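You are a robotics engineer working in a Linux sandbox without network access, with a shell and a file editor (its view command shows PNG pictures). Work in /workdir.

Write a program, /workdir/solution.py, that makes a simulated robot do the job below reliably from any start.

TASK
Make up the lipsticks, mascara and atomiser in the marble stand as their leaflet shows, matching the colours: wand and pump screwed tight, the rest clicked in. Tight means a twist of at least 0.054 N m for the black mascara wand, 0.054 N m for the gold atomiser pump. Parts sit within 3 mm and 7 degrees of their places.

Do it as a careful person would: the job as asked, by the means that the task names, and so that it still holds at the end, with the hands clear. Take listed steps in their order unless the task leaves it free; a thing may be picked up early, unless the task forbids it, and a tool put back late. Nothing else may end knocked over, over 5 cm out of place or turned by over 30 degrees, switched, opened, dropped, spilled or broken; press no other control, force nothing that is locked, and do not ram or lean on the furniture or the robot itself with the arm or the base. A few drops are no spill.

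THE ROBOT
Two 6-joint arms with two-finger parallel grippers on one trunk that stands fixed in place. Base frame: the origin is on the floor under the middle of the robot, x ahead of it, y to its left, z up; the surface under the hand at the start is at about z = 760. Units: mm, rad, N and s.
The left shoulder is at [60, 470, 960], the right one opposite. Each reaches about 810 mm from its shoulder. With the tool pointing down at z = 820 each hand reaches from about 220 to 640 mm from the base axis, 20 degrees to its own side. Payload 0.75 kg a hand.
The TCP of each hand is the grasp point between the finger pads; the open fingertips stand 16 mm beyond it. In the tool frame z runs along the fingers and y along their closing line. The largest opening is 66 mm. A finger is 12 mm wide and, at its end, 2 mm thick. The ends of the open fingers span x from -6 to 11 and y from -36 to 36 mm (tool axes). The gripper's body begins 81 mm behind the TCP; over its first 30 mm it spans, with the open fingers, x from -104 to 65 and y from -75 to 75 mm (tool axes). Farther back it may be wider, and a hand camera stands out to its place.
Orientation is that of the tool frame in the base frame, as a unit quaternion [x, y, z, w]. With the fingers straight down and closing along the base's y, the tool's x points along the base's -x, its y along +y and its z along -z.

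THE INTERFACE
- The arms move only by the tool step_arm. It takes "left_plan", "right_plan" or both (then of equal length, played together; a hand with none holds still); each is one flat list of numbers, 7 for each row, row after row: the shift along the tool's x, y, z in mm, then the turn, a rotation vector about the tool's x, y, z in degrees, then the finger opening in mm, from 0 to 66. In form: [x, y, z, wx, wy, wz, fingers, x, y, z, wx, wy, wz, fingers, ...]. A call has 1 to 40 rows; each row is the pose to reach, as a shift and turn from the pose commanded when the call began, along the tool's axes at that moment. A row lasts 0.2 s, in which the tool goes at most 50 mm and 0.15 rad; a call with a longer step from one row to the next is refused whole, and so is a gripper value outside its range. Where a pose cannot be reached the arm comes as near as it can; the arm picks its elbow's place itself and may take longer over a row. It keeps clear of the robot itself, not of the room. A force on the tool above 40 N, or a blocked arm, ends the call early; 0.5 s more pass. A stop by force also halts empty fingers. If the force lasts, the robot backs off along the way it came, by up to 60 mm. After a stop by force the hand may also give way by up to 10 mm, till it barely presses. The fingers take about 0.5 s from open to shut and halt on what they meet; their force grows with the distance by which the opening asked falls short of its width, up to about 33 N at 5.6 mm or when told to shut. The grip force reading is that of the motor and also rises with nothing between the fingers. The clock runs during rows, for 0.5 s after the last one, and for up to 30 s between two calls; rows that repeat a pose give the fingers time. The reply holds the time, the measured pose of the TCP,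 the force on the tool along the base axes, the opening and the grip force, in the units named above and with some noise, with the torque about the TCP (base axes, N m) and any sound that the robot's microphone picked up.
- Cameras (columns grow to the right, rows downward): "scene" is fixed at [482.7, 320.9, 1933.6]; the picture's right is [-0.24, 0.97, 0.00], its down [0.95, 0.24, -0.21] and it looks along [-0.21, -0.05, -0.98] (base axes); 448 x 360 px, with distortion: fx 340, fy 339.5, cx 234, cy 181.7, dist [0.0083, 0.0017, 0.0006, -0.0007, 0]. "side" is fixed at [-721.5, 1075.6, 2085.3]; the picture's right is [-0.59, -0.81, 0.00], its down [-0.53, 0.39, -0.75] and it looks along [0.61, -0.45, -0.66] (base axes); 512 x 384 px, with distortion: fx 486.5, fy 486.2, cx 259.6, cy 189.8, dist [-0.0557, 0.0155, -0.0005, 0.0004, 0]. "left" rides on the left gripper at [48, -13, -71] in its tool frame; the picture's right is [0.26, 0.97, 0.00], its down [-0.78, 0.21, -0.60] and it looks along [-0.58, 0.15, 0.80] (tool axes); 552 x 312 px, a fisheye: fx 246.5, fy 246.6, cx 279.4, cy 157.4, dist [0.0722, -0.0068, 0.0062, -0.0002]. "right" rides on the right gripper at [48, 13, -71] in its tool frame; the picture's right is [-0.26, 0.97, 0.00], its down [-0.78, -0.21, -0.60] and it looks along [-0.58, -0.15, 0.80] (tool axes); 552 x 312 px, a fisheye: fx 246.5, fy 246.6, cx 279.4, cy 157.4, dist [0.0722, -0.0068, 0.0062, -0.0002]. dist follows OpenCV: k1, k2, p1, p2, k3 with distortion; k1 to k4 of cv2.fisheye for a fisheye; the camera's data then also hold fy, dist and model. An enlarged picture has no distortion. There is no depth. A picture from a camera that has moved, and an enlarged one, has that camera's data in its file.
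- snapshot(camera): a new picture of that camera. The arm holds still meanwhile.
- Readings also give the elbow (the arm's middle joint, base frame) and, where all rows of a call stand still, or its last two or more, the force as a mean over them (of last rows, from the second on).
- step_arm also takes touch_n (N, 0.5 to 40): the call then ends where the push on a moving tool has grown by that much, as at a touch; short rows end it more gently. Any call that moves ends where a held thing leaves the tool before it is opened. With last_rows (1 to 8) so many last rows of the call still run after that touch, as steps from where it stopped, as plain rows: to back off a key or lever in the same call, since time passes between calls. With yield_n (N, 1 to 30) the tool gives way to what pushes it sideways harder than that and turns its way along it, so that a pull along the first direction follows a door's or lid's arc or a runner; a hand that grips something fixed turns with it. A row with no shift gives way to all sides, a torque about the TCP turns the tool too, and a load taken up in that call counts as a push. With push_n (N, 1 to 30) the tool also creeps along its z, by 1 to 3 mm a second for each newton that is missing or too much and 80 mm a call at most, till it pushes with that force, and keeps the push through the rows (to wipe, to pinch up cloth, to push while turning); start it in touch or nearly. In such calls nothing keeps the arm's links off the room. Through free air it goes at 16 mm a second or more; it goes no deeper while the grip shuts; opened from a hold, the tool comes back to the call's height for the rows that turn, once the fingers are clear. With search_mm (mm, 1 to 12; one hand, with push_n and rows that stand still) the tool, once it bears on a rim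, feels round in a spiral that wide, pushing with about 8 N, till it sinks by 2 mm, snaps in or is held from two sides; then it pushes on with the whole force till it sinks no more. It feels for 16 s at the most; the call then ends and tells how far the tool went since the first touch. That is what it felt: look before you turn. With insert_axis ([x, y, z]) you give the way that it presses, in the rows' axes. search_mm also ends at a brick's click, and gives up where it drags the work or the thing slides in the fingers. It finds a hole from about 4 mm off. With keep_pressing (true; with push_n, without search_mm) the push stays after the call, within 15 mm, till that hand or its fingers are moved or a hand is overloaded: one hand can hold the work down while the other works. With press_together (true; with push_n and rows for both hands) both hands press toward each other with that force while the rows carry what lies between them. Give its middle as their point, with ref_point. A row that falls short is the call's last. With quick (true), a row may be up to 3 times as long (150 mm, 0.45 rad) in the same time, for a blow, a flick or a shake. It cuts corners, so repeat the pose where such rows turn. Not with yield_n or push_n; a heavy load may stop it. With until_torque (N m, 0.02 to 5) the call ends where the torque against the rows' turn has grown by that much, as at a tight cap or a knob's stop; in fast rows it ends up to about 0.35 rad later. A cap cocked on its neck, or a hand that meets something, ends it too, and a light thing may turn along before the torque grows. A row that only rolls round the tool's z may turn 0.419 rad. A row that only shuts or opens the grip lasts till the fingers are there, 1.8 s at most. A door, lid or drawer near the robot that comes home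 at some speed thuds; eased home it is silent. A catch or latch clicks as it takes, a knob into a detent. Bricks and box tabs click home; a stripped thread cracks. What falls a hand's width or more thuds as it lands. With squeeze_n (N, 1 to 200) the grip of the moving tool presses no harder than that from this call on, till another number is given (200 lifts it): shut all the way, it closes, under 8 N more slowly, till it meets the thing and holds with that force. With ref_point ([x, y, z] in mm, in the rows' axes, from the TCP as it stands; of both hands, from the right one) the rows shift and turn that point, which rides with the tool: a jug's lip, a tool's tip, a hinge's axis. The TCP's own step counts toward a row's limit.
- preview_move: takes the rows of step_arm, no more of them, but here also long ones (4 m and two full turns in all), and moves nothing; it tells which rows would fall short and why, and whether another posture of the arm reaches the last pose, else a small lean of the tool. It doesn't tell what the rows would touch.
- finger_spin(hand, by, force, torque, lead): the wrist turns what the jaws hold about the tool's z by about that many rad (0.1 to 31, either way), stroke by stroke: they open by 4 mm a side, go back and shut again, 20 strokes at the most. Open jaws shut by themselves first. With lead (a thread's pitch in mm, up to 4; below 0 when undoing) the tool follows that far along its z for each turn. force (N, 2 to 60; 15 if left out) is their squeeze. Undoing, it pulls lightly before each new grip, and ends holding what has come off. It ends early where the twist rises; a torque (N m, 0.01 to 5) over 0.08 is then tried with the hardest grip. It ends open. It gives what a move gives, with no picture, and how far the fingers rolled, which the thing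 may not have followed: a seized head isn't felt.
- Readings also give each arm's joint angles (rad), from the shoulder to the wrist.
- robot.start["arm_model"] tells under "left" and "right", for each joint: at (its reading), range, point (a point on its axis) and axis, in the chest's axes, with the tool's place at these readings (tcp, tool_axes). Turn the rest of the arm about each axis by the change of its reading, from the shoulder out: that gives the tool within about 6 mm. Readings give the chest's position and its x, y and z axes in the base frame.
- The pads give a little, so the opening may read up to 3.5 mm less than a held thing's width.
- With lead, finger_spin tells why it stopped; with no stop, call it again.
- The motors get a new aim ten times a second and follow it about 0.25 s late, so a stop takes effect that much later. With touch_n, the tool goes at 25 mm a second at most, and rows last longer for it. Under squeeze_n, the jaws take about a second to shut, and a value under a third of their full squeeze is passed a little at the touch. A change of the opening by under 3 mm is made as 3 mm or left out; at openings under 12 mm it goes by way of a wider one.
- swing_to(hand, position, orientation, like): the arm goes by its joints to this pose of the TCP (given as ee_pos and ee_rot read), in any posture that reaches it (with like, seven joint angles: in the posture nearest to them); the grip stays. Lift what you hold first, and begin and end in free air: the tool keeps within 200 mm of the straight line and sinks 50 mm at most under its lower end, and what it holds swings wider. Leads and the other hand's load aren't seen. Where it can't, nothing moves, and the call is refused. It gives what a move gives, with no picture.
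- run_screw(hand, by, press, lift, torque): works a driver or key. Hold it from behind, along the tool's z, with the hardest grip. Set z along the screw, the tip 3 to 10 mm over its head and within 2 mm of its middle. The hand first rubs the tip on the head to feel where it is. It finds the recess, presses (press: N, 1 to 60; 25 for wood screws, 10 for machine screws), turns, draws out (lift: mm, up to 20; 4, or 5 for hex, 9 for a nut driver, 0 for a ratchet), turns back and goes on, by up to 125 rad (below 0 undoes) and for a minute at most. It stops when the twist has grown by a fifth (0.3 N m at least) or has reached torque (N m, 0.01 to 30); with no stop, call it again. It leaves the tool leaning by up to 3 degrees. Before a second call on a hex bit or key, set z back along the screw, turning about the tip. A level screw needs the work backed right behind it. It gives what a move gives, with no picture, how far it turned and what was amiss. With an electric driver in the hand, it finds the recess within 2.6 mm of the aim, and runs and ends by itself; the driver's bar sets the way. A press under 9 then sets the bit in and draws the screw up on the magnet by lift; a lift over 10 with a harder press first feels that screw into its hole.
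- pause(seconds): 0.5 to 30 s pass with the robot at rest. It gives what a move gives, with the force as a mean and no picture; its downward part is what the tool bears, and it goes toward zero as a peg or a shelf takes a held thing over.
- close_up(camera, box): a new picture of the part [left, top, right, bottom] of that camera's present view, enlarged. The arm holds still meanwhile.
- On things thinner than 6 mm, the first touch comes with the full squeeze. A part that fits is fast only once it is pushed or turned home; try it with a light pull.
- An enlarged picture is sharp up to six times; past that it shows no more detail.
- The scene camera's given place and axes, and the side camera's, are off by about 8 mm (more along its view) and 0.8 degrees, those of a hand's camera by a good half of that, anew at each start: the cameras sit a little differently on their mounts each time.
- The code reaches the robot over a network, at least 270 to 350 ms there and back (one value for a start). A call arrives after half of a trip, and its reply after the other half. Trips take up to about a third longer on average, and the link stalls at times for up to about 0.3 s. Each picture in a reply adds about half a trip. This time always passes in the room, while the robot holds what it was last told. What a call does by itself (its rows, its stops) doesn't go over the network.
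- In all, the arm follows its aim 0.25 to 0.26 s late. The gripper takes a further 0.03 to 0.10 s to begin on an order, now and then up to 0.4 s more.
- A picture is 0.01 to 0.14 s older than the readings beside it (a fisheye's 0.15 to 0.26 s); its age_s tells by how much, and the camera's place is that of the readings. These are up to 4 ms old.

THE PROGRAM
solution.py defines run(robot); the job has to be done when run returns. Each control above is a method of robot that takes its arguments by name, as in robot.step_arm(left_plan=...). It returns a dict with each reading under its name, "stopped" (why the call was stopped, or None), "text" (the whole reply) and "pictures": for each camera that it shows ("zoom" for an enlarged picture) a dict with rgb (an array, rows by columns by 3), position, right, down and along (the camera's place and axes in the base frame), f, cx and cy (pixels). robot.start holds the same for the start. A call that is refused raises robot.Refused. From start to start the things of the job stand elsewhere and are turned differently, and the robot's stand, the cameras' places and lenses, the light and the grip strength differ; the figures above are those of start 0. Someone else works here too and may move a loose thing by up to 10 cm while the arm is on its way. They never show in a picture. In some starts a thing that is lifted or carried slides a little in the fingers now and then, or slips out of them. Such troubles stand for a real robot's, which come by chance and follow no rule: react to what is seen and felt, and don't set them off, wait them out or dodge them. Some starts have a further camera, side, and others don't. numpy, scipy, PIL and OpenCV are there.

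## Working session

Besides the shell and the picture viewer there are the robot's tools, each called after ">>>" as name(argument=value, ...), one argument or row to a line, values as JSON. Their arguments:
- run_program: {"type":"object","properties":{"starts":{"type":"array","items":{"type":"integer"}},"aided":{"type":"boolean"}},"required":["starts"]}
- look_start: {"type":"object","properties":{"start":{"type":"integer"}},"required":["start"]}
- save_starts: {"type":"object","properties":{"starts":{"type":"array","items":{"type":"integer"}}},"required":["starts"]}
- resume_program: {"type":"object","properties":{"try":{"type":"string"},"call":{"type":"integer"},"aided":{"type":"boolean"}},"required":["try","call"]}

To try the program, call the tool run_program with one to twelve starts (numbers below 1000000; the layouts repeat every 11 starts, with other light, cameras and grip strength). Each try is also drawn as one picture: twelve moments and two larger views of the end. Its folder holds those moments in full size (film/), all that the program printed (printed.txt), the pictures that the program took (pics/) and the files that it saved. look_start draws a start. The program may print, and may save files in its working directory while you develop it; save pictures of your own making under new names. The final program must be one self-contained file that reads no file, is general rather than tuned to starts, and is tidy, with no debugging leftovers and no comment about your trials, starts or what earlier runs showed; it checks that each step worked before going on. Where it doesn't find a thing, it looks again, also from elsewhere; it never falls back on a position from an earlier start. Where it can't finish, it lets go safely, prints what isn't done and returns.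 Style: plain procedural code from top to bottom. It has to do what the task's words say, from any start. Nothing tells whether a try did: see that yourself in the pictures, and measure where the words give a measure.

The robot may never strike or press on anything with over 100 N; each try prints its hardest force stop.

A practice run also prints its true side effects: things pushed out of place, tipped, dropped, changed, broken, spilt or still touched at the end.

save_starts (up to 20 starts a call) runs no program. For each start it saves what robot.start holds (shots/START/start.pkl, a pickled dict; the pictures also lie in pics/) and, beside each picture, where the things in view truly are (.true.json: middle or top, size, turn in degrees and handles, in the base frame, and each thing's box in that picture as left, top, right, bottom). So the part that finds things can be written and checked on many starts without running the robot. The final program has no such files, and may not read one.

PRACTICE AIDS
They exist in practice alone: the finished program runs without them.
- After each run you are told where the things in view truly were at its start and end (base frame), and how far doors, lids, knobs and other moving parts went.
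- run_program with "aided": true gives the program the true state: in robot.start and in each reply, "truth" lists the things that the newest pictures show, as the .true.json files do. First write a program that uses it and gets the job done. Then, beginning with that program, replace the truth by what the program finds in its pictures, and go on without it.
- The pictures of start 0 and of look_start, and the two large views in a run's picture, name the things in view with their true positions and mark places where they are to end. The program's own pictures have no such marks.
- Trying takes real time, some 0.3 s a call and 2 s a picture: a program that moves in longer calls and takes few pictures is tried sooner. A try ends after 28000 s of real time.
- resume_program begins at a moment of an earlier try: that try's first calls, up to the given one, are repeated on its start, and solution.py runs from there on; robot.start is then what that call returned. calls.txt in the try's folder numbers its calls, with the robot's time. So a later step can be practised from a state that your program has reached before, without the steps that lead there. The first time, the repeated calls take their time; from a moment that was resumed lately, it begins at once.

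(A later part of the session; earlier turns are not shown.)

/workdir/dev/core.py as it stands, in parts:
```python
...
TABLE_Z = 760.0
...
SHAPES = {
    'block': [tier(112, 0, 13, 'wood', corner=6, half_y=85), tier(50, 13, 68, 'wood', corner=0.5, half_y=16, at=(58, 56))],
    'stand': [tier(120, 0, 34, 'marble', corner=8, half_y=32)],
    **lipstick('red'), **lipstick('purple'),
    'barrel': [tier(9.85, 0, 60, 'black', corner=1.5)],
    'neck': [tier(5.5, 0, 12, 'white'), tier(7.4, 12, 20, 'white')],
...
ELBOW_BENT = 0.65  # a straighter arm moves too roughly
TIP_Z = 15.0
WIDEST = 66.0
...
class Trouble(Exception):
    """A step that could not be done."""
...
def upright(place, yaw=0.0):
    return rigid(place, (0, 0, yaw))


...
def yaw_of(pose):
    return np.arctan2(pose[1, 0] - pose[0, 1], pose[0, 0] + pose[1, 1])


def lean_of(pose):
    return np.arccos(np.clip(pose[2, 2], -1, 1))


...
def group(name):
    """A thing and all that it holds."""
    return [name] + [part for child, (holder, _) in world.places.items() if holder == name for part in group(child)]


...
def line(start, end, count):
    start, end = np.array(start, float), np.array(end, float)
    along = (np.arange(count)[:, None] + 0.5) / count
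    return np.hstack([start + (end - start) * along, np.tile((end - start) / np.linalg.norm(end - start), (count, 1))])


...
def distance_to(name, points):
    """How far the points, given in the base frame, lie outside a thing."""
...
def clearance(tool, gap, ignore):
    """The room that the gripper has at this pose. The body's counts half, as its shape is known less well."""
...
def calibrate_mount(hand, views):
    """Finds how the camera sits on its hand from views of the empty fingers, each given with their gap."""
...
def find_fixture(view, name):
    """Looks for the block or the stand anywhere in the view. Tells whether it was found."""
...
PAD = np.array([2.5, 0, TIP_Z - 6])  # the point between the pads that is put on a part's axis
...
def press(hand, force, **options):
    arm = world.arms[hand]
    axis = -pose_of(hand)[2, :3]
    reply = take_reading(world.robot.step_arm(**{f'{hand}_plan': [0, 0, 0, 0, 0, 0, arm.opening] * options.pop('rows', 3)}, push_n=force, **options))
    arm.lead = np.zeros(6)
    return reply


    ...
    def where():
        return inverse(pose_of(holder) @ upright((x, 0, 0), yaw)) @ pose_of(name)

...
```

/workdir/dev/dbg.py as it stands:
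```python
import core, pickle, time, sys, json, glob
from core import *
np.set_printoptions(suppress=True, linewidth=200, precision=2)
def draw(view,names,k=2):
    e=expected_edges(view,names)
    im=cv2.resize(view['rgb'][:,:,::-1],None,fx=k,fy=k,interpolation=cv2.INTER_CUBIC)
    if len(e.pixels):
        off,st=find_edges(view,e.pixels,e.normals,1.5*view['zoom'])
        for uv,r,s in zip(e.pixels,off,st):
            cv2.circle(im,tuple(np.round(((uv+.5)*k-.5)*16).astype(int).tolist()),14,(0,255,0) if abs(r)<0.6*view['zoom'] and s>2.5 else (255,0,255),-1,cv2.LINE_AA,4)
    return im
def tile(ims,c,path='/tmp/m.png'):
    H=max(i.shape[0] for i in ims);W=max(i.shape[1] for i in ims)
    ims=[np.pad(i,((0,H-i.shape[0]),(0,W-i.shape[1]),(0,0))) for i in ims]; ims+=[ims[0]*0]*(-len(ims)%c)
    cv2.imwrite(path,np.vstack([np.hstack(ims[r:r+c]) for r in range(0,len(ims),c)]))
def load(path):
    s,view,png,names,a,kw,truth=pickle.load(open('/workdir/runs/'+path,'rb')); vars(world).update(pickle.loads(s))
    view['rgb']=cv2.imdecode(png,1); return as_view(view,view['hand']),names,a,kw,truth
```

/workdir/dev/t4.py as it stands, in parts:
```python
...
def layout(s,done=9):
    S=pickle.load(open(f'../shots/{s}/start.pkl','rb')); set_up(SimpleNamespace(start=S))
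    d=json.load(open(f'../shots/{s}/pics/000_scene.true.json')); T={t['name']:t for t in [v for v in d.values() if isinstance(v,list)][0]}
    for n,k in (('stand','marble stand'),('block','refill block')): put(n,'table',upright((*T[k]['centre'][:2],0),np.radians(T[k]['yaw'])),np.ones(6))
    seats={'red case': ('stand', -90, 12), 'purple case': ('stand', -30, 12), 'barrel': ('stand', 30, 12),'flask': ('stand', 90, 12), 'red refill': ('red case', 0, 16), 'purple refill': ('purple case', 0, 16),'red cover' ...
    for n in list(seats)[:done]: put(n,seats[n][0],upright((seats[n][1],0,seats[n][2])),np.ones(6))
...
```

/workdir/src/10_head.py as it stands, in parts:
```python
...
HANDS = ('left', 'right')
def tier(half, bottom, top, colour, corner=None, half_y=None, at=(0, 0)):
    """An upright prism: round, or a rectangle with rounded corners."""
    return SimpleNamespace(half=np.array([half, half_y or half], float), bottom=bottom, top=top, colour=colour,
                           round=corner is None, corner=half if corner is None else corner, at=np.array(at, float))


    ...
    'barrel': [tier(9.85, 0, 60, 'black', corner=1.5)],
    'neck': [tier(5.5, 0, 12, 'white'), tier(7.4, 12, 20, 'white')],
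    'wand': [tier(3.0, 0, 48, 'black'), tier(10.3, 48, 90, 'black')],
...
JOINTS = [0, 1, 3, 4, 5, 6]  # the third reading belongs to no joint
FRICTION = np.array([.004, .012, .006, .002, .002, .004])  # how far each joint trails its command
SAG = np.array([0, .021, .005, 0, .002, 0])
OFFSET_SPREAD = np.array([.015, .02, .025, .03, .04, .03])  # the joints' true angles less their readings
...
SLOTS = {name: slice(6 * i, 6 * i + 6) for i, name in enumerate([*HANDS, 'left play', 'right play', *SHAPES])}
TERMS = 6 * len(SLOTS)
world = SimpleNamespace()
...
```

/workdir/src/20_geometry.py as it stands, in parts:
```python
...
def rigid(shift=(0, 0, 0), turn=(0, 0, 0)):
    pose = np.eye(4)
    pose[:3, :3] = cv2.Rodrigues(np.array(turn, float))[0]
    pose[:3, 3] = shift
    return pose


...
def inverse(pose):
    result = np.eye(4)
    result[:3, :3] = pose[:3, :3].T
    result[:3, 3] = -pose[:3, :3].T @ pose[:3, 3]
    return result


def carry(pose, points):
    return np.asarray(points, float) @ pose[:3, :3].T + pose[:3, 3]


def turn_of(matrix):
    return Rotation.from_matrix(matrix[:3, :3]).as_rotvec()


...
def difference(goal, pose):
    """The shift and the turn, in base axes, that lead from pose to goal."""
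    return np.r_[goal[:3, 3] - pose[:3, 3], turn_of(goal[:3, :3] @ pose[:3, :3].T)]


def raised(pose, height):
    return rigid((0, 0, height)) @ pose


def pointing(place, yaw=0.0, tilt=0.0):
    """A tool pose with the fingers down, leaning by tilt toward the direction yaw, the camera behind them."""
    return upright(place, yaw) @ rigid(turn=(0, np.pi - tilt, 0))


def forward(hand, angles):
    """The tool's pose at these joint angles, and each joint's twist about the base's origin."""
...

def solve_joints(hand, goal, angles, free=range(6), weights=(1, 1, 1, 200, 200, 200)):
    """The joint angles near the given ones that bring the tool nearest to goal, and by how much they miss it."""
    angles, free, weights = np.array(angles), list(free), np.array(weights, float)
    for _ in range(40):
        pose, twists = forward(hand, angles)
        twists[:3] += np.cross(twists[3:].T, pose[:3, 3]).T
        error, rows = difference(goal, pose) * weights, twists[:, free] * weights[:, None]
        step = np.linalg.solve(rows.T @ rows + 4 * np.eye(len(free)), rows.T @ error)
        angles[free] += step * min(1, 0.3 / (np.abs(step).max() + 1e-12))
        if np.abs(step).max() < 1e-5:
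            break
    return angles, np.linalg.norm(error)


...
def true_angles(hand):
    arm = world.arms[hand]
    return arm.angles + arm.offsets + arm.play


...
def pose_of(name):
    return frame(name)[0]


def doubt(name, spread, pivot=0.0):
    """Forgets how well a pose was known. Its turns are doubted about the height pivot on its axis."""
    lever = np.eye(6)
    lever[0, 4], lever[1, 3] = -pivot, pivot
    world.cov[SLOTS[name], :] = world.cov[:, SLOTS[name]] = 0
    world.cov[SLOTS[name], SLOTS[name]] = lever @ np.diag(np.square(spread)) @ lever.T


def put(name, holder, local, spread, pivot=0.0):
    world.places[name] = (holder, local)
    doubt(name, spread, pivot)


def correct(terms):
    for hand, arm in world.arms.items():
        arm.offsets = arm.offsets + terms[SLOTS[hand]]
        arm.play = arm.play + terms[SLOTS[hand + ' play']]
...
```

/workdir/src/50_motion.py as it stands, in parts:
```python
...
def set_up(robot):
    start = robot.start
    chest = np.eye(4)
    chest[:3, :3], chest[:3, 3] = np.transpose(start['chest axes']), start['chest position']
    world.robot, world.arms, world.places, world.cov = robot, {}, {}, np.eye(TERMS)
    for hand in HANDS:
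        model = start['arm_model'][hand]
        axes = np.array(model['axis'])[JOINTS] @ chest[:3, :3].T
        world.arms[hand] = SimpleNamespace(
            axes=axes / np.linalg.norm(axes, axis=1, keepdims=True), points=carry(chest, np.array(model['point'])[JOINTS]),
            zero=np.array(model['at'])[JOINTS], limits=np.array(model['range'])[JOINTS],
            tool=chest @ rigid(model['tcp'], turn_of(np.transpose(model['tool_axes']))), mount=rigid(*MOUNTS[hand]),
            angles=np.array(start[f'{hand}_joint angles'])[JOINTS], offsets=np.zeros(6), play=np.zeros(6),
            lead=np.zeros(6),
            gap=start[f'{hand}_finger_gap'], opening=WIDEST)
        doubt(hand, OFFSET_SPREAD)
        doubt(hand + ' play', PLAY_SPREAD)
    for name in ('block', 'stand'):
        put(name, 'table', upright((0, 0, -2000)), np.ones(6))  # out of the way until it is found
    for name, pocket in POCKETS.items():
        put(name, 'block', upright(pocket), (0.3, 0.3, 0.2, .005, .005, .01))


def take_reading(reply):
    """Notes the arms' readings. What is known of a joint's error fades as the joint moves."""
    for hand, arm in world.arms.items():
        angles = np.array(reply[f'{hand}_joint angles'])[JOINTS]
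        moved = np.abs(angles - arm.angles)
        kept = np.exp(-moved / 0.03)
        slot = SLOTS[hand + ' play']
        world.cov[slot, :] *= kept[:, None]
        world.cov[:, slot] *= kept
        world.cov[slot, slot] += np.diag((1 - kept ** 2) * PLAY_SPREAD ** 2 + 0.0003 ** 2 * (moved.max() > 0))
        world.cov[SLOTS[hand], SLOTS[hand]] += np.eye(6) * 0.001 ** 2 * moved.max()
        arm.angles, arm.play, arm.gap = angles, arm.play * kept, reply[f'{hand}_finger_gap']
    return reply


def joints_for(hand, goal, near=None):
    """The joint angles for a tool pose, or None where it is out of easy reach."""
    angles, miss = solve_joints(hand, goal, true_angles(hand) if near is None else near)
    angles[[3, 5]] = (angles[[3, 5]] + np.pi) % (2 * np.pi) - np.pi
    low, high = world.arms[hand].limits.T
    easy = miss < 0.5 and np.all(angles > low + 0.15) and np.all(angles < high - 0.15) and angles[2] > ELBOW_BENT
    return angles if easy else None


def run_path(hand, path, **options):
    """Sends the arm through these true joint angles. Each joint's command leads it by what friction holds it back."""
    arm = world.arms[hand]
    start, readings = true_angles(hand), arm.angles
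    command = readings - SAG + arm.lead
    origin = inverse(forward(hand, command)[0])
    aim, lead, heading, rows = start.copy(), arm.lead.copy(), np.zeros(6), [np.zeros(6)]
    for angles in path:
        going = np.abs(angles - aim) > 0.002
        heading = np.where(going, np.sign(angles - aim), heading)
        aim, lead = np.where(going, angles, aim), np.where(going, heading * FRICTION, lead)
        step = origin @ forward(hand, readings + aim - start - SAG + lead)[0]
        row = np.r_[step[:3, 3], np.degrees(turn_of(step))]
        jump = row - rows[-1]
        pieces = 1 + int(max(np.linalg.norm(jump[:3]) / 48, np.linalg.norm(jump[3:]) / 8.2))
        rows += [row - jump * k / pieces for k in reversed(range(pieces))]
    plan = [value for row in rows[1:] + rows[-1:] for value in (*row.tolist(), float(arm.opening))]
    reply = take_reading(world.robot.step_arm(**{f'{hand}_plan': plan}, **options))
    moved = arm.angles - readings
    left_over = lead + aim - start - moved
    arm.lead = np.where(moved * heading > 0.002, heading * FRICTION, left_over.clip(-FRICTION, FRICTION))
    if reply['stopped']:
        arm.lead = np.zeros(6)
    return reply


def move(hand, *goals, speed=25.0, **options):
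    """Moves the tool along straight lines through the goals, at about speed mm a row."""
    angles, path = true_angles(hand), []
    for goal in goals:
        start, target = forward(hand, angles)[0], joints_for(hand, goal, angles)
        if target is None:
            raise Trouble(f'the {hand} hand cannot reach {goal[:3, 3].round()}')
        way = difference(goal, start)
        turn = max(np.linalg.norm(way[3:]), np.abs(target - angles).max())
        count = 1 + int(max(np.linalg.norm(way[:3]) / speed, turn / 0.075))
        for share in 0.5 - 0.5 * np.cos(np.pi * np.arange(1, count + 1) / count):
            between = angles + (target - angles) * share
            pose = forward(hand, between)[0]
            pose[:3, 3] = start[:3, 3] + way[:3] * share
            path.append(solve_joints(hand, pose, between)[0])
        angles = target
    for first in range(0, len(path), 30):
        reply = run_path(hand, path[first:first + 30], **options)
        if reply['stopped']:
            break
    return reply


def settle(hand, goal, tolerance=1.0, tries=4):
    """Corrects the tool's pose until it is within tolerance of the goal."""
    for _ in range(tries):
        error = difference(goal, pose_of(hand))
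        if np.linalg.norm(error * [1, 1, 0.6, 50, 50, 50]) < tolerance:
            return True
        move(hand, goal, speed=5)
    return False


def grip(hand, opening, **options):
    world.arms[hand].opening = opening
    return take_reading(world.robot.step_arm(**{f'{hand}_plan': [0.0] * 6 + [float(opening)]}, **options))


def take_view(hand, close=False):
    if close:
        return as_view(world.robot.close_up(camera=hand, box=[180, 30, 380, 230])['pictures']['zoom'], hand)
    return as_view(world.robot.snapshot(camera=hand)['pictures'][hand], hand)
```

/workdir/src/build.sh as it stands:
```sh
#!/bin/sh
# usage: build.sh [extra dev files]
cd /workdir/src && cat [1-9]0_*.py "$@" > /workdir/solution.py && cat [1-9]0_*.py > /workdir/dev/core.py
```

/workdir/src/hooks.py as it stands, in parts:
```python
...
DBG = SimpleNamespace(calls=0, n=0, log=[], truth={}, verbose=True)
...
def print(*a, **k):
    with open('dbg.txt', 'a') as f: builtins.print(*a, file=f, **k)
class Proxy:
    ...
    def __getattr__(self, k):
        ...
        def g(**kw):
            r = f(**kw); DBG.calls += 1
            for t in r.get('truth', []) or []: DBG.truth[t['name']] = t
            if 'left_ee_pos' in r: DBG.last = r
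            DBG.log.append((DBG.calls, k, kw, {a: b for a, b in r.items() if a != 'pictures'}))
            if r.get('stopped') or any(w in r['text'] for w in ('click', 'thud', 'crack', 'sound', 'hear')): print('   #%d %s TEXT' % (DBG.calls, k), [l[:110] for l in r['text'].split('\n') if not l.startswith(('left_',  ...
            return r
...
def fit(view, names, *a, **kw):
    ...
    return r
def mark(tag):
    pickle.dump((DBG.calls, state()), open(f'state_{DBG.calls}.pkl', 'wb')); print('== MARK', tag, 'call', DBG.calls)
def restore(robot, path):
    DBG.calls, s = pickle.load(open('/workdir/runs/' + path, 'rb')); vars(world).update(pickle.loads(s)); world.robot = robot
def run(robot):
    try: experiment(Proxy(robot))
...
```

```bash
cd /workdir/src && mkdir -p ../old && cp -r . ../old/src_015 && python3 - <<'E'
import re
s=open('10_head.py').read()
s=s.replace("""SAG = np""","""STIFFNESS = np.array([43, 265, 227, 78, 37, 10.4]) * 1000  # N mm for each rad by which the command leads
SAG = np""")
s=s.replace("'neck': [tier(5.5, 0, 12, 'white'), tier(7.4, 12, 20, 'white')]","'neck': [tier(5.5, 0, 8, 'white'), tier(7.4, 8, 20, 'white')]")
open('10_head.py','w').write(s)

s=open('20_geometry.py').read()
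s=s.replace('''def solve_joints(hand, goal, angles, free=range(6), weights=(1, 1, 1, 200, 200, 200)):
    """The joint angles near the given ones that bring the tool nearest to goal, and by how much they miss it."""
    angles, free, weights = np.array(angles), list(free), np.array(weights, float)
    for _ in range(40):
        pose, twists = forward(hand, angles)
        twists[:3] += np.cross(twists[3:].T, pose[:3, 3]).T
        error, rows = difference(goal, pose) * weights, twists[:, free] * weights[:, None]
        step = np.linalg.solve(rows.T @ rows + 4 * np.eye(len(free)), rows.T @ error)
        angles[free] += step * min(1, 0.3 / (np.abs(step).max() + 1e-12))
''','''def about(point, twists):
    """The same twists, giving the motion of this point."""
    return np.vstack([twists[:3] + np.cross(twists[3:].T, point).T, twists[3:]])


def solve_joints(hand, goal, angles):
    """The joint angles near the given ones that bring the tool nearest to goal, and by how much they miss it."""
    angles, weights = np.array(angles), np.array([1, 1, 1, 200, 200, 200])
    for _ in range(40):
        pose, twists = forward(hand, angles)
        error, rows = difference(goal, pose) * weights, about(pose[:3, 3], twists) * weights[:, None]
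        step = np.linalg.solve(rows.T @ rows + 4 * np.eye(6), rows.T @ error)
        angles += step * min(1, 0.3 / (np.abs(step).max() + 1e-12))
''')
s=s.replace('''def doubt(name, spread, pivot=0.0):
    """Forgets how well a pose was known. Its turns are doubted about the height pivot on its axis."""
    lever = np.eye(6)
    lever[0, 4], lever[1, 3] = -pivot, pivot
    world.cov[SLOTS[name], :] = world.cov[:, SLOTS[name]] = 0
    world.cov[SLOTS[name], SLOTS[name]] = lever @ np.diag(np.square(spread)) @ lever.T


def put(name, holder, local, spread, pivot=0.0):
    world.places[name] = (holder, local)
    doubt(name, spread, pivot)
''','''def doubt(name, spread, pivot=0.0):
    """Allows that a pose has changed by about spread, turning about the height pivot on its axis."""
    lever = np.eye(6)
    lever[0, 4], lever[1, 3] = -pivot, pivot
    world.cov[SLOTS[name], SLOTS[name]] += lever @ np.diag(np.square(spread)) @ lever.T


def put(name, holder, local, spread, pivot=0.0):
    world.places[name] = (holder, local)
    world.cov[SLOTS[name], :] = world.cov[:, SLOTS[name]] = 0
    doubt(name, spread, pivot)


def holder_of(name):
    return world.places[name][0]
''')
open('20_geometry.py','w').write(s)

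s=open('50_motion.py').read()
s=s.replace("np.eye(TERMS)\n    for hand in HANDS:","np.zeros((TERMS, TERMS))\n    for hand in HANDS:")
s=s.replace('''def take_reading(reply):''','''def read_angles(hand, reply):
    """The joints' readings, refined by the reading of the tool's pose, which is finer."""
    angles, weights = np.array(reply[f'{hand}_joint angles'])[JOINTS], 1 / np.array([.1, .1, .1, .001, .001, .001])
    pose, twists = forward(hand, angles)
    read = rigid(reply[f'{hand}_ee_pos'], Rotation.from_quat(reply[f'{hand}_ee_rot']).as_rotvec())
    rows = about(pose[:3, 3], twists) * weights[:, None]
    return angles + np.linalg.solve(rows.T @ rows + np.eye(6) / .0007 ** 2, rows.T @ (difference(read, pose) * weights))


def take_reading(reply):''')
s=s.replace("""        angles = np.array(reply[f'{hand}_joint angles'])[JOINTS]
        moved""","""        angles = read_angles(hand, reply)
        moved""")
s=s.replace("0.0003 ** 2 * (moved.max() > 0)","0.0002 ** 2 * (moved.max() > 0.001)")
a=s.index('def run_path'); b=s.index('def move')
s=s[:a]+'''def run_path(hand, path, strains=None, touching=False, **options):
    """Sends the arm through these true joint angles.

    Each joint's command leads it by what friction holds it back, and by its strain: the joints are springs, so that
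    makes the tool press. In free air a joint that has gone some way is taken to trail by just its friction.
    """
    arm = world.arms[hand]
    start, readings = true_angles(hand), arm.angles
    origin = inverse(forward(hand, readings - SAG + arm.lead)[0])
    aim, lead, run, rows = start.copy(), arm.lead.clip(-FRICTION, FRICTION), np.zeros(6), [np.zeros(6)]
    for angles, strain in zip(path, strains or [0] * len(path)):
        way = np.where(np.abs(angles - aim) > 0.002, angles - aim, 0)
        aim, run = aim + way, np.where(way * run < 0, way, run + way)
        lead = np.where(way != 0, np.sign(way) * FRICTION, lead)
        command = readings + aim - start - SAG + lead + strain
        step = origin @ forward(hand, command)[0]
        row = np.r_[step[:3, 3], np.degrees(turn_of(step))]
        jump = row - rows[-1]
        pieces = 1 + int(max(np.linalg.norm(jump[:3]) / 48, np.linalg.norm(jump[3:]) / 8.2))
        rows += [row - jump * k / pieces for k in reversed(range(pieces))]
    plan = [value for row in rows[1:] + rows[-1:] for value in (*row.tolist(), float(arm.opening))]
    reply = take_reading(world.robot.step_arm(**{f'{hand}_plan': plan}, **options))
    arm.lead = command + SAG - arm.angles
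    if reply['stopped']:
        arm.lead = np.zeros(6)
    elif not touching:
        arm.lead = np.where(np.abs(run) > 0.006, lead, arm.lead.clip(-FRICTION, FRICTION))
    return reply


'''+s[b:]
a=s.index('def settle'); b=s.index('def grip')
s=s[:a]+'''def settle(hand, goal, point, tolerance, tries=5):
    """Comes down onto the goal anew until this point of the tool is within tolerance of where it should be.

    The joints stick, so small corrections don't take; but the same approach ends alike each time.
    """
    for _ in range(tries):
        error = carry(goal, point) - carry(pose_of(hand), point)
        if np.linalg.norm(error * [1, 1, 0.4]) < tolerance:
            return True
        angles = joints_for(hand, goal)
        if angles is None:
            return False
        back = solve_joints(hand, raised(goal, 12), angles)[0] - angles
        back[0] = np.copysign(0.008, world.arms[hand].lead[0]) * -1
        run_path(hand, [angles + back * share for share in (1, 1, 0.6, 0.3, 0)])
    return False


def push(hand, force, point):
    """Presses down through this point with a force that grows from nothing."""
    strain = about(point, forward(hand, true_angles(hand))[1])[2] * -force / STIFFNESS
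    shares = np.linspace(0, 1, 2 + int(force / 4))[1:]
    return run_path(hand, [true_angles(hand)] * len(shares), [strain * share for share in shares], touching=True)


'''+s[b:]
open('50_motion.py','w').write(s)
E
cat > x2.py <<'E'
def experiment(robot):
    DBG.verbose = False
    restore(robot,'015_start2/state_24.pkl')
    rs=np.random.default_rng(1)
    for h,places,tilt in (('left',((470,135),(440,300),(480,200),(330,60),(450,90)),0),('right',((400,-100),(480,-20),(330,60)),.35)):
      for place in places:
        g=pointing((*place,870),-0.3 if h=='left' else .7,tilt)
        move(h,raised(g,45),raised(g,20)); move(h,g,speed=5); out=[]
        for i in range(5):
            out.append(carry(pose_of(h),(0,0,40))-carry(g,(0,0,40)))
            settle(h,g,(0,0,40),0,1)
        e0=carry(pose_of(h),(0,0,40))-carry(g,(0,0,40))
        move(h,raised(g,-8),speed=3,touching=True)
        print(h,place,*[o.round(1) for o in out],e0.round(1),'then',(carry(pose_of(h),(0,0,40))-carry(raised(g,-8),(0,0,40))).round(1))
      move(h,pointing((350,200 if h=='left' else -150,920)))
E
./build.sh hooks.py x2.py
```

```text
(no output)
```

>>> resume_program(
  try="015_start2",
  call=24,
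)

```text
start 2: the program ran to its end; ended at 171 s after 66 calls; force stops 0; side effects: none; picture: runs/018_start2/film.png
truly, at the start (base frame, mm): marble stand middle [462.0, 220.0, 777.0], turned -71.0 degrees; red lipstick case middle [368.0, -98.0, 784.0], turned -101.0 degrees; purple lipstick case middle [504.0, -7.0, 784.0], turned -101.0 degrees; black mascara barrel middle [493.0, -64.0, 795.0], turned -101.0 degrees; teal atomiser flask middle [413.0, -166.0, 796.0], turned -101.0 degrees; red lipstick refill middle [436.0, -53.0, 795.0], turned -101.0 degrees; purple lipstick refill middle [379.0, -41.0, 795.0], turned -101.0 degrees; red lipstick cover middle [390.0, 16.0, 786.0], turned -101.0 degrees; purple lipstick cover middle [447.0, 4.0, 786.0], turned -101.0 degrees; white mascara neck middle [357.0, -155.0, 775.0], turned -101.0 degrees; black mascara wand middle [482.0, -121.0, 825.0], turned -101.0 degrees; gold atomiser pump middle [470.0, -178.0, 820.0], turned -101.0 degrees; teal atomiser cover middle [425.0, -110.0, 776.0], turned -101.0 degrees; refill block middle [432.0, -81.0, 794.0], turned -101.0 degrees; eye pencil middle [719.0, 82.0, 835.0], turned -89.0 degrees
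truly, at the end (base frame, mm): marble stand middle [462.0, 220.0, 777.0], turned -71.0 degrees; red lipstick case middle [368.0, -98.0, 784.0], turned -101.0 degrees; purple lipstick case middle [504.0, -7.0, 784.0], turned -101.0 degrees; black mascara barrel middle [493.0, -64.0, 795.0], turned -101.0 degrees; teal atomiser flask middle [413.0, -166.0, 796.0], turned -101.0 degrees; red lipstick refill middle [436.0, -53.0, 795.0], turned -101.0 degrees; purple lipstick refill middle [379.0, -41.0, 795.0], turned -101.0 degrees; red lipstick cover middle [390.0, 16.0, 786.0], turned -101.0 degrees; purple lipstick cover middle [447.0, 4.0, 786.0], turned -101.0 degrees; white mascara neck middle [357.0, -155.0, 775.0], turned -101.0 degrees; black mascara wand middle [482.0, -121.0, 825.0], turned -101.0 degrees; gold atomiser pump middle [470.0, -178.0, 820.0], turned -101.0 degrees; teal atomiser cover middle [425.0, -110.0, 776.0], turned -101.0 degrees; refill block middle [432.0, -81.0, 794.0], turned -101.0 degrees; eye pencil middle [719.0, 82.0, 835.0], turned -89.0 degrees; slim lipstick cap middle [736.0, 157.0, 828.0], turned 170.0 degrees
```

```bash
cd /workdir; cat runs/018_start2/dbg.txt
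```

```text
left (470, 135) [0.6 0.4 0.8] [1.4 1.2 0.3] [-0.  -0.5 -0.4] [-0.  -0.2 -0.3] [-0.   0.6  0.7] [-0.7 -0.2  0. ] then [-0.3 -0.9 -0.9]
left (440, 300) [ 1.1 -0.8 -0.5] [-0.8 -0.3 -0.2] [-0.3  0.2  0.3] [-0.1 -0.7 -0. ] [ 1.4  0.6 -0.7] [-0.8 -0.3  0.1] then [ 0.1 -0.2 -0.7]
left (480, 200) [-0.1  1.1 -0.5] [-0.1 -0.1 -0.5] [-0.4 -0.2 -0.4] [-0.1  0.   0.2] [0.4 1.5 0.5] [ 0.  -0.7 -0.1] then [-0.3 -1.5  1.6]
left (330, 60) [-2.3  0.8 -1.1] [-0.1 -1.3  0.8] [ 0.3 -0.2 -0.2] [ 0.   0.8 -0.8] [-0.2 -0.5  0.4] [0.5 0.4 0.2] then [2.1 0.8 0.4]
left (450, 90) [-1.2 -0.4  0.4] [-0.9 -0.5 -0.4] [ 0.7 -0.1 -0.7] [-0.2  0.1  0.6] [ 0.5  0.7 -1. ] [-0.3 -1.3  1.2] then [-1.4  0.3 -1.6]
right (400, -100) [-1.3  1.4 -0.6] [0.2 0.  0.6] [-1.5  1.3  0.2] [ 0.5 -0.7 -0.6] [ 0.  -0.1 -0.2] [ 0.2 -0.2  0.2] then [ 0.2 -0.6 -0.4]
right (480, -20) [-0.3  0.2 -0.2] [-0.  -0.5 -0.5] [-0.8 -0.5 -1.3] [1.4 0.7 2.1] [-0.7  0.2 -1. ] [0.2 0.6 1.4] then [ 0.5 -0.8 -0.7]
right (330, 60) [ 0.6 -1.7 -1.3] [0.9 1.6 2.1] [-0.1 -0.6  0.2] [-0.8 -0.  -1.3] [0.9 0.2 0.9] [-0.1 -0.5 -0.1] then [-0.4  0.5 -0.6]
```

```bash
cd /workdir/src && python3 - <<'E'
s=open('50_motion.py').read()
old=s[s.index('def joints_for'):s.index('def run_path')]
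new='''def joints_for(hand, goal, near=None):
    """The joint angles for a tool pose, with the wrist bent the usual way, or None where it is out of easy reach."""
    angles, miss = solve_joints(hand, goal, true_angles(hand) if near is None else near)
    if angles[4] < 0:
        angles[3:] = angles[3] + np.pi, -angles[4], angles[5] + np.pi
    angles[[3, 5]] = (angles[[3, 5]] + np.pi) % (2 * np.pi) - np.pi
    low, high = world.arms[hand].limits.T
    within = np.all(angles > low + 0.15) and np.all(angles < high - 0.15)
    return angles if miss < 0.5 and within and angles[2] > ELBOW_BENT else None


'''
open('50_motion.py','w').write(s.replace(old,new))
E
./build.sh; cd ../dev; cat > t7.py <<'E'
from t4 import *
for name,h,done,holder,seat in (('wand',80,9,'barrel',12),('pump',66,10,'flask',8)):
    for s in range(11):
        layout(s,done); t0=time.time()
        for hand in HANDS:
          for roll in (0,np.pi):
            found=None
            for tilt in range(20,81,5):
                ends=[]
                for part,lift in ((pose_of(name),60),(pose_of(holder)@upright((0,0,seat)),75)):
                    o=[]; p=part[:3,3]-world.arms[hand].points[1]; b=np.arctan2(p[1],p[0])
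                    for off in range(-45,46,15):
                        tool=upright(part[:3,3])@pointing((0,0,h),b+np.radians(off),np.radians(tilt))@rigid(turn=(0,0,roll))@rigid(-PAD)
                        a=joints_for(hand,tool); 
                        if a is None: continue
                        a2=joints_for(hand,raised(tool,lift),a)
                        if a2 is None or min(a[4],a2[4])<.3 or a[2]<.75 or np.abs(a-a2).max()>1: continue
                        c=clearance(tool,33,[name])
                        if c>3: o.append((off,round(c),round(a[3],1),round(a[4],1),round(a[5],1)))
                    ends.append(o)
                    if not o: break
                if len(ends)==2 and ends[1]: found=(tilt,[[x[0] for x in e] for e in ends]); break
            if found: print(name,s,hand,'top' if roll else 'under',found)
E
python3 t7.py
```

```text
wand 0 left under (45, [[-15, 0, 15], [-45, -30, 30, 45]])
wand 0 left top (45, [[-15, 15], [-45, -30, 30, 45]])
wand 0 right under (65, [[-45, -30, -15], [-15, 15]])
wand 0 right top (60, [[-45, -30, -15, 15], [-15, 15]])
wand 1 left under (45, [[-15, 0, 15], [-45, -30, 30, 45]])
wand 1 left top (45, [[-15, 15], [-45, -30, 30, 45]])
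wand 1 right under (45, [[-45, -30, 30, 45], [-15, 0, 15]])
wand 1 right top (45, [[-45, -30, 30, 45], [-15, 15]])
wand 2 left under (45, [[0], [-45, -30, 30, 45]])
wand 2 left top (50, [[-15, 15], [-45, -30, -15, 15, 30, 45]])
wand 3 left under (50, [[0], [-45, -30, -15, 15, 30, 45]])
wand 3 left top (50, [[-15, 15], [-45, -30, -15, 15, 30, 45]])
wand 3 right under (55, [[-45, -30, -15, 15, 30, 45], [0]])
wand 3 right top (55, [[-45, -30, -15, 30, 45], [-15, 15]])
wand 4 left under (40, [[-15, 0, 15], [-45, -30, 30, 45]])
wand 4 left top (40, [[-15, 15], [-45, -30, 30, 45]])
wand 4 right under (50, [[-45, -30, 30, 45], [0]])
wand 4 right top (50, [[-45, -30, 30, 45], [-15, 15]])
wand 5 left under (45, [[0], [-45, -30, 30, 45]])
wand 5 left top (45, [[-15, 15], [-45, -30, 30, 45]])
wand 5 right under (50, [[-45, -30, 30, 45], [-15, 0, 15]])
wand 5 right top (50, [[-45, -30, 30, 45], [-15, 15]])
wand 6 left under (45, [[0], [-45, -30, 30, 45]])
wand 6 left top (45, [[-15, 15], [-45, -30, 30, 45]])
wand 6 right under (55, [[-45, -30, -15, 15, 30, 45], [0]])
wand 6 right top (55, [[-45, -30, -15, 30], [-15, 15]])
wand 7 left under (35, [[0], [-45, -30, -15, 0, 15, 30, 45]])
wand 7 left top (35, [[-15, 15], [-45, -30, -15, 15, 30, 45]])
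wand 7 right under (55, [[-45, -30, -15, 15, 30, 45], [-15, 0, 15]])
wand 7 right top (55, [[-45, -30, -15, 45], [-15, 15]])
wand 8 left under (40, [[0], [-45, -30, -15, 15, 30, 45]])
wand 8 left top (40, [[-15, 15], [-45, -30, -15, 15, 30, 45]])
wand 8 right under (65, [[-45, -30, -15, 45], [-15, 15]])
wand 8 right top (60, [[-45, -30, -15, 45], [-15, 15]])
wand 9 left under (45, [[-15, 0, 15], [-45, -30, 30, 45]])
wand 9 left top (45, [[-15, 15], [-45, -30, 30, 45]])
wand 9 right under (45, [[-45, -30, 30, 45], [0]])
wand 9 right top (50, [[-45, -30, 30, 45], [-15, 15]])
wand 10 left under (45, [[0], [-45, -30, 30, 45]])
wand 10 left top (45, [[-15, 15], [-45, -30, 30, 45]])
wand 10 right under (50, [[-45, -30, 30, 45], [-15, 0, 15]])
wand 10 right top (50, [[-45, -30, 30, 45], [-15, 15]])
pump 0 right under (40, [[-45, -30, -15, 15, 30, 45], [-15, 0, 15]])
pump 0 right top (40, [[-45, -30, -15, 15, 30, 45], [-15, 15]])
pump 1 right under (35, [[-45, -30, -15, 15, 30, 45], [-15, 0, 15]])
pump 1 right top (35, [[-45, -30, -15, 15, 30, 45], [-15, 15]])
pump 2 right under (60, [[-45, -30, -15, 15, 30, 45], [-15, 15]])
pump 2 right top (55, [[-45, -30, -15, 15, 30, 45], [-15, 15]])
pump 3 right under (40, [[-45, -30, 30, 45], [-15, 0, 15]])
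pump 3 right top (40, [[-45, -30, 30, 45], [-15, 15]])
pump 4 left under (55, [[0], [30, 45]])
pump 4 right under (35, [[-45, -30, 30, 45], [-15, 0, 15]])
pump 4 right top (35, [[-45, -30, 30, 45], [-15, 15]])
pump 5 right under (30, [[-45, -30, -15, 0, 15, 30, 45], [-15, 0, 15]])
pump 5 right top (30, [[-45, -30, -15, 15, 30, 45], [-15, 15]])
pump 6 right under (35, [[-45, -30, 30, 45], [0]])
pump 6 right top (35, [[-45, -30, 30, 45], [-15, 15]])
pump 7 left under (55, [[-15, 0, 15], [15, 30, 45]])
pump 7 left top (55, [[-15, 15], [15, 30, 45]])
pump 7 right under (35, [[-45, -30, -15, 15, 30, 45], [-15, 0, 15]])
pump 7 right top (35, [[-45, -30, -15, 15, 30, 45], [-15, 15]])
pump 8 right under (45, [[-45, -30, 30, 45], [0]])
pump 8 right top (50, [[-45, -30, 30, 45], [-15, 15]])
pump 9 right under (30, [[-45, -30, -15, 0, 15, 30, 45], [-15, 0, 15]])
pump 9 right top (30, [[-45, -30, -15, 15, 30, 45], [-30, -15, 15, 30]])
pump 10 right under (30, [[-45, -30, -15, 0, 15, 30, 45], [0]])
pump 10 right top (30, [[-45, -30, -15, 15, 30, 45], [-15, 15]])
```

```bash
cd /workdir/src && cat > 60_steps.py <<'E'
# ---------------------------------------------------------------- looking

LOOKOUTS = {'right': ((370, -95, 965), (345, -20, 930)), 'left': ((420, 180, 950), (380, 110, 920))}
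FIXTURES = {'right': 'block', 'left': 'stand'}


def scenery():
    return [name for fixture in ('block', 'stand') if pose_of(fixture)[2, 3] > 0 for name in group(fixture)]


def survey():
    for hand in HANDS:
        move(hand, pointing(LOOKOUTS[hand][0]), speed=30)
    for hand in HANDS:
        views = []
        for opening in (66, 44, 22):
            grip(hand, opening)
            views.append((take_view(hand), world.arms[hand].gap))
        calibrate_mount(hand, views)
        grip(hand, 66)
        if not find_fixture(take_view(hand), FIXTURES[hand]):
            raise Trouble(f'no {FIXTURES[hand]}')
    for hand in HANDS:
        move(hand, pointing(LOOKOUTS[hand][1], 0.5 if hand == 'right' else -0.5))
        view = take_view(hand)
        fit(view, group(FIXTURES[hand]), spread=10)
        fit(view, scenery(), spread=20)
        move(hand, pointing(LOOKOUTS[hand][0]))


def observe(hand, name, close=False, spread=6):
    """Takes a picture and corrects the belief by it. Gives the share of the named thing's outline that it shows."""
    view = take_view(hand, close)
    return fit(view, [*(other for other in scenery() if other != name), name], spread)[name]


# ---------------------------------------------------------------- taking and setting down

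PAD = np.array([2.5, 0, TIP_Z - 6])  # the point between the pads that is put on a part's axis
GRIP_HEIGHTS = {'case': 32, 'refill': 39, 'cover': 33, 'barrel': 48, 'neck': 18, 'wand': 78, 'flask': 43, 'pump': 65,
                'teal cover': 17}
TRAVEL_Z = 902.0  # the height of the tool at which it, and a standing part in it, clear all that stands about
PARKS = {'right': pointing((330, -170, 935), 0.5), 'left': pointing((370, 250, 935), -0.3)}


def kind(name):
    return name if name == 'teal cover' else name.split()[-1]


def aloft(tool):
    return raised(tool, max(0, TRAVEL_Z - tool[2, 3]))


def park(hand):
    move(hand, aloft(pose_of(hand)), PARKS[hand])


def heading_of(tool):
    return np.arctan2(tool[1, 2] - tool[1, 0], tool[0, 2] - tool[0, 0])


def width_at(name, height=None):
    return 2 * next(prism.half[0] for prism in SHAPES[name] if prism.top >= (height or GRIP_HEIGHTS[kind(name)]))


def hold(name, yaw, tilt, roll=0.0):
    """The tool's pose in the frame of a part that it holds."""
    return pointing((0, 0, GRIP_HEIGHTS[kind(name)]), yaw, tilt) @ rigid(turn=(0, 0, roll)) @ rigid(-PAD)


def choose_hold(hand, name, tilts):
    part, options = pose_of(name), []
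    for tilt in np.radians(tilts):
        for yaw in np.radians(np.arange(0, 360, 30 if SHAPES[name][0].round else 90)):
            tool = part @ hold(name, yaw, tilt)
            angles = joints_for(hand, tool)
            if angles is not None and angles[4] > 0.3 and joints_for(hand, aloft(tool)) is not None:
                room = clearance(tool, width_at(name) + 14, [name])
                facing = np.cos(yaw + yaw_of(part) - (0.5 if hand == 'right' else -0.3))
                options.append((min(room, 5) + facing - 6 * tilt + min(angles[2], 1.0) * 4, yaw, tilt))
    if not options:
        raise Trouble(f'the {name} is out of reach')
    print('grasp', name, hand, np.round(max(options), 2))
    return hold(name, *max(options)[1:])


def choose_spot():
    """A free place on the table that both hands reach, well back from its edge."""
    spots = np.array([(x, y, TABLE_Z + 5) for x in range(280, 400, 10) for y in range(-60, 170, 10)], float)
    room = np.minimum(distance_to('block', spots), distance_to('stand', spots))
    right, left = (np.linalg.norm(spots[:, :2] - world.arms[hand].points[1, :2], axis=1) for hand in ('right', 'left'))
    cost = 10 * (45 - room).clip(0) + 5 * (right - 590).clip(0) + 5 * (left - 555).clip(0) - spots[:, 0]
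    return spots[cost.argmin()] - (0, 0, 5)


def grasp(hand, name, held):
    """Comes down over a part and shuts the fingers on it."""
    height = carry(held, PAD)[2]
    width = width_at(name, height)
    world.arms[hand].opening = width + 14

    def goal(above):
        return raised(pose_of(name) @ held, above)

    move(hand, aloft(pose_of(hand)), aloft(goal(45)), goal(45))
    view = take_view(hand)
    fit(view, scenery(), spread=6)
    if name not in scenery():
        fit(view, [name], spread=15)
    top = SHAPES[name][-1].top - height + 12
    move(hand, goal(top), speed=10)
    observe(hand, name, spread=3)
    settle(hand, goal(top), PAD, 1.5)
    move(hand, goal(0), speed=6)
    settle(hand, goal(0), PAD, 1.2, tries=3)
    print('at grasp', difference(goal(0), pose_of(hand)))
    grip(hand, 0)
    if abs(world.arms[hand].gap - width + 1.5) > 4:
        raise Trouble(f'the {hand} hand missed the {name}')


def lift(hand, name, height=50):
    fixture = next((fixture for fixture in ('block', 'stand') if name in group(fixture)), None)
    put(name, hand, inverse(pose_of(hand)) @ pose_of(name), (1, 1, 1, .03, .03, .03), GRIP_HEIGHTS[kind(name)])
    if fixture:
        doubt(fixture, (1, 1, 0, 0, 0, .005))
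    move(hand, raised(pose_of(hand), 12), speed=4)
    move(hand, raised(pose_of(hand), height), speed=15)
    fit(take_view(hand, close=True), [name], spread=8)
    print('in hand', world.places[name][1][:3, 3], world.arms[hand].gap)


def tool_for(name, part):
    """The tool pose that brings a held part to this pose."""
    return part @ inverse(world.places[name][1])


def set_down(hand, name, spot):
    options = []
    for heading in np.radians(np.arange(0, 121, 15)):
        yaw = yaw_of(pose_of(name)) + heading - heading_of(pose_of(hand))
        tool = tool_for(name, upright(spot, yaw))
        if joints_for(hand, tool) is not None and joints_for(hand, aloft(tool)) is not None:
            options.append((min(clearance(tool, width_at(name) + 14, [name]), 5) + np.cos(heading - 1), yaw))
    part = upright(spot, max(options)[1])
    move(hand, aloft(pose_of(hand)), aloft(tool_for(name, part)), raised(tool_for(name, part), 20))
    doubt(name, (1, 0.3, 2, .01, .03, .01), GRIP_HEIGHTS[kind(name)])
    observe(hand, name)
    move(hand, raised(tool_for(name, part), -1.5), speed=4, touching=True)
    print('set down', difference(part, pose_of(name)))
    standing = upright((*pose_of(name)[:2, 3], 0), yaw_of(pose_of(name)))
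    grip(hand, width_at(name) + 14)
    put(name, 'table', standing, (2, 2, 0.1, .002, .002, .05))
    move(hand, raised(pose_of(hand), 45), speed=10)
    view = take_view(hand)
    fit(view, scenery())
    fit(view, [name], spread=8)
    park(hand)


# ---------------------------------------------------------------- putting the parts together

# For each part, in the leaflet's order: what takes it, where along that, and the heights of its foot there when it
# is home and when it meets the mouth.
SEATS = {'red case': ('stand', -90, 12, 34), 'purple case': ('stand', -30, 12, 34), 'barrel': ('stand', 30, 12, 34),
         'flask': ('stand', 90, 12, 34), 'red refill': ('red case', 0, 16, 38), 'purple refill': ('purple case', 0, 16, 38),
         'red cover': ('red refill', 0, 22, 60), 'purple cover': ('purple refill', 0, 22, 60), 'neck': ('barrel', 0, 52, 60),
         'wand': ('neck', 0, -40, 20), 'pump': ('flask', 0, 8, 62), 'teal cover': ('pump', 0, 58, 73)}


def seat_pose(name, height, yaw=0.0):
    holder, along = SEATS[name][:2]
    return pose_of(holder) @ upright((along, 0, height), yaw)


def foot_of(name):
    """Where the part's foot is, from the axis of its seat."""
    return carry(inverse(seat_pose(name, 0)), pose_of(name)[:3, 3])


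def facing_yaw(hand, name):
    """The held part's turn on its seat at which the fingers stand in line with the row of sockets."""
    across = yaw_of(pose_of('stand')) - np.copysign(np.pi / 2, np.sin(yaw_of(pose_of('stand'))))
    yaw = across - heading_of(pose_of(hand)) + yaw_of(pose_of(name)) - yaw_of(seat_pose(name, 0))
    return yaw if SHAPES[name][0].round else np.round(yaw / (np.pi / 2)) * np.pi / 2


def bring_over(hand, name, yaw):
    entry = SEATS[name][3]
    top = max(pose_of(part)[2, 3] + SHAPES[part][-1].top for part in group('stand')) + 25
    over = tool_for(name, seat_pose(name, entry + 22, yaw))
    move(hand, raised(pose_of(hand), max(0, top - pose_of(name)[2, 3])),
         raised(over, max(0, top - seat_pose(name, entry + 22)[2, 3])), over)
    doubt(name, (1, 0.3, 2, .01, .03, .01), GRIP_HEIGHTS[kind(name)])
    observe(hand, name)


def lower(hand, name, yaw, end, look):
    """Lowers the held part into its seat in short steps, drawing back and aiming anew whenever it meets something."""
    level, random = SEATS[name][3], np.random.default_rng(0)

    def over(height, aside=(0, 0)):
        return tool_for(name, seat_pose(name, height, yaw) @ rigid((*aside, 0)))

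    for attempt in range(10):
        aside = random.normal(0, 0.7, 2) * (attempt > 2)
        move(hand, over(level + 5), speed=6)
        look()
        settle(hand, over(level + 3, aside), world.places[name][1][:3, 3], 0.8)
        print('  aimed', name, foot_of(name), np.degrees(lean_of(pose_of(name))).round(1))
        stride = 5
        while level > end + 2.5:
            move(hand, over(max(level - stride, end - 1), aside), speed=3, touching=True)
            print('  lowered', foot_of(name))
            if foot_of(name)[2] > max(level - stride / 2, end + 2.5):
                break
            level, stride, aside = foot_of(name)[2], 9, (0, 0)
        else:
            return
    raise Trouble(f'the {name} does not go in')


def click_in(hand, name):
    """Presses the held part home. Tells whether it was heard to click."""
    for force in (12, 22, 30):
        if 'snap' not in world.heard:
            push(hand, force, pose_of(name)[:3, 3])
            print('  pushed', force, foot_of(name), world.heard)
    run_path(hand, [true_angles(hand)] * 2, touching=True)
    return 'snap' in world.heard


def let_go(hand, name, height):
    holder, along = SEATS[name][:2]
    yaw = yaw_of(inverse(pose_of(holder)) @ pose_of(name))
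    grip(hand, world.arms[hand].gap + 16)
    put(name, holder, upright((along, 0, height), yaw), (0.3, 0.3, 2, .01, .01, .02))
    doubt('stand', (0.7, 0.7, 0, 0, 0, .004))
    move(hand, raised(pose_of(hand), 12), speed=4)
    move(hand, raised(pose_of(hand), 38), speed=15)
    observe(hand, name)
    print('seated', name, foot_of(name), truth_of(name))


def insert(name):
    hand, (holder, _, home, _) = 'left', SEATS[name]
    yaw = facing_yaw(hand, name)

    def look():
        doubt(name, (0.5, 0.2, 0.5, .005, .015, .005), GRIP_HEIGHTS[kind(name)])
        observe(hand, name, close=True, spread=4)

    bring_over(hand, name, yaw)
    mark('hover ' + name)
    world.heard.clear()
    lower(hand, name, yaw, home + (0 if holder == 'stand' else 1.5), look)
    if holder != 'stand':
        click_in(hand, name)
    let_go(hand, name, home)


E
python3 - <<'E'
s=open('50_motion.py').read()
s=s.replace("""    for hand, arm in world.arms.items():
        angles = read_angles""","""    world.heard += [word for line in reply['text'].splitlines() if line.startswith('heard:')
                    for word in line.replace(',', ' ').split()[1:]]
    for hand, arm in world.arms.items():
        angles = read_angles""")
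s=s.replace("world.robot, world.arms, world.places, world.cov = robot, {}, {}, np.zeros((TERMS, TERMS))","world.robot, world.arms, world.places, world.cov, world.heard = robot, {}, {}, np.zeros((TERMS, TERMS)), []")
s=s.replace("""def grip(hand, opening, **options):
    world.arms[hand].opening = opening""","""def grip(hand, opening, **options):
    world.arms[hand].opening = opening = min(opening, WIDEST)""")
open('50_motion.py','w').write(s)
s=open('hooks.py').read()
s=s.replace("def mark(tag):","""def truth_of(name):
    ws = {'teal cover': ['atomiser', 'cover']}.get(name, name.split())
    return [(t['centre'], t['tilt']) for n, t in DBG.truth.items() if all(w in n for w in ws)][:1]
def mark(tag):""")
s=s.replace("world.robot = robot\n","world.robot = robot; world.heard = []\n")
s=s.replace("""            for t in r.get('truth', []) or []: DBG.truth[t['name']] = t""","""            for t in r.get('truth', []) or []:
                o = DBG.truth.get(t['name'])
                if o and np.linalg.norm(np.subtract(o['centre'], t['centre'])) > 6 and not any(w in t['name'] for w in getattr(DBG, 'current', '-').split()[-1:]): print('   !!! MOVED #%d' % DBG.calls, t['name'], o['centre'], o['yaw'], '->', t['centre'], t['yaw'], t['tilt'])
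                DBG.truth[t['name']] = t""")
open('hooks.py','w').write(s)
E
cat > x1.py <<'E'
def experiment(robot):
    DBG.verbose = False
    set_up(robot); survey(); mark('surveyed')
    for name in list(SEATS)[:9]:
        DBG.current = name
        grasp('right', name, choose_hold('right', name, (15, 25, 35, 45))); lift('right', name)
        set_down('right', name, choose_spot())
        grasp('left', name, choose_hold('left', name, (0,))); lift('left', name)
        insert(name); move('left', aloft(pose_of('left'))); mark('done ' + name)
E
./build.sh hooks.py x1.py; grep -h heard ../runs/015_start*/dbg.txt | cut -c1-200 | sort | uniq -c | sort -rn | head -8
```

```text
      1    #394 step_arm TEXT ['the left tool went since the first touch: [-0.6, 3.8, -7.5]', 'heard: snap', 'stops so far: 1, the hardest at 45 N', 'stopped in row 3 (left hand): it sank and bears again, or 
      1    #381 step_arm TEXT ['heard: snap']
      1    #351 step_arm TEXT ['the left tool went since the first touch: [0.4, 0.1, -0.9]', 'heard: snap', 'stops so far: 1, the hardest at 45 N', 'stopped in row 3 (left hand): it sank and bears again, or i
      1    #351 step_arm TEXT ['heard: snap']
      1    #342 step_arm TEXT ['heard: snap']
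      1    #309 step_arm TEXT ['heard: thud', 'stops so far: 1, the hardest at 45 N']
      1    #308 step_arm TEXT ['heard: snap']
      1    #307 step_arm TEXT ['the left tool went since the first touch: [1.2, -0.3, -1.2]', 'heard: snap', 'stops so far: 1, the hardest at 45 N', 'stopped in row 3 (left hand): it sank and bears again, or 
```

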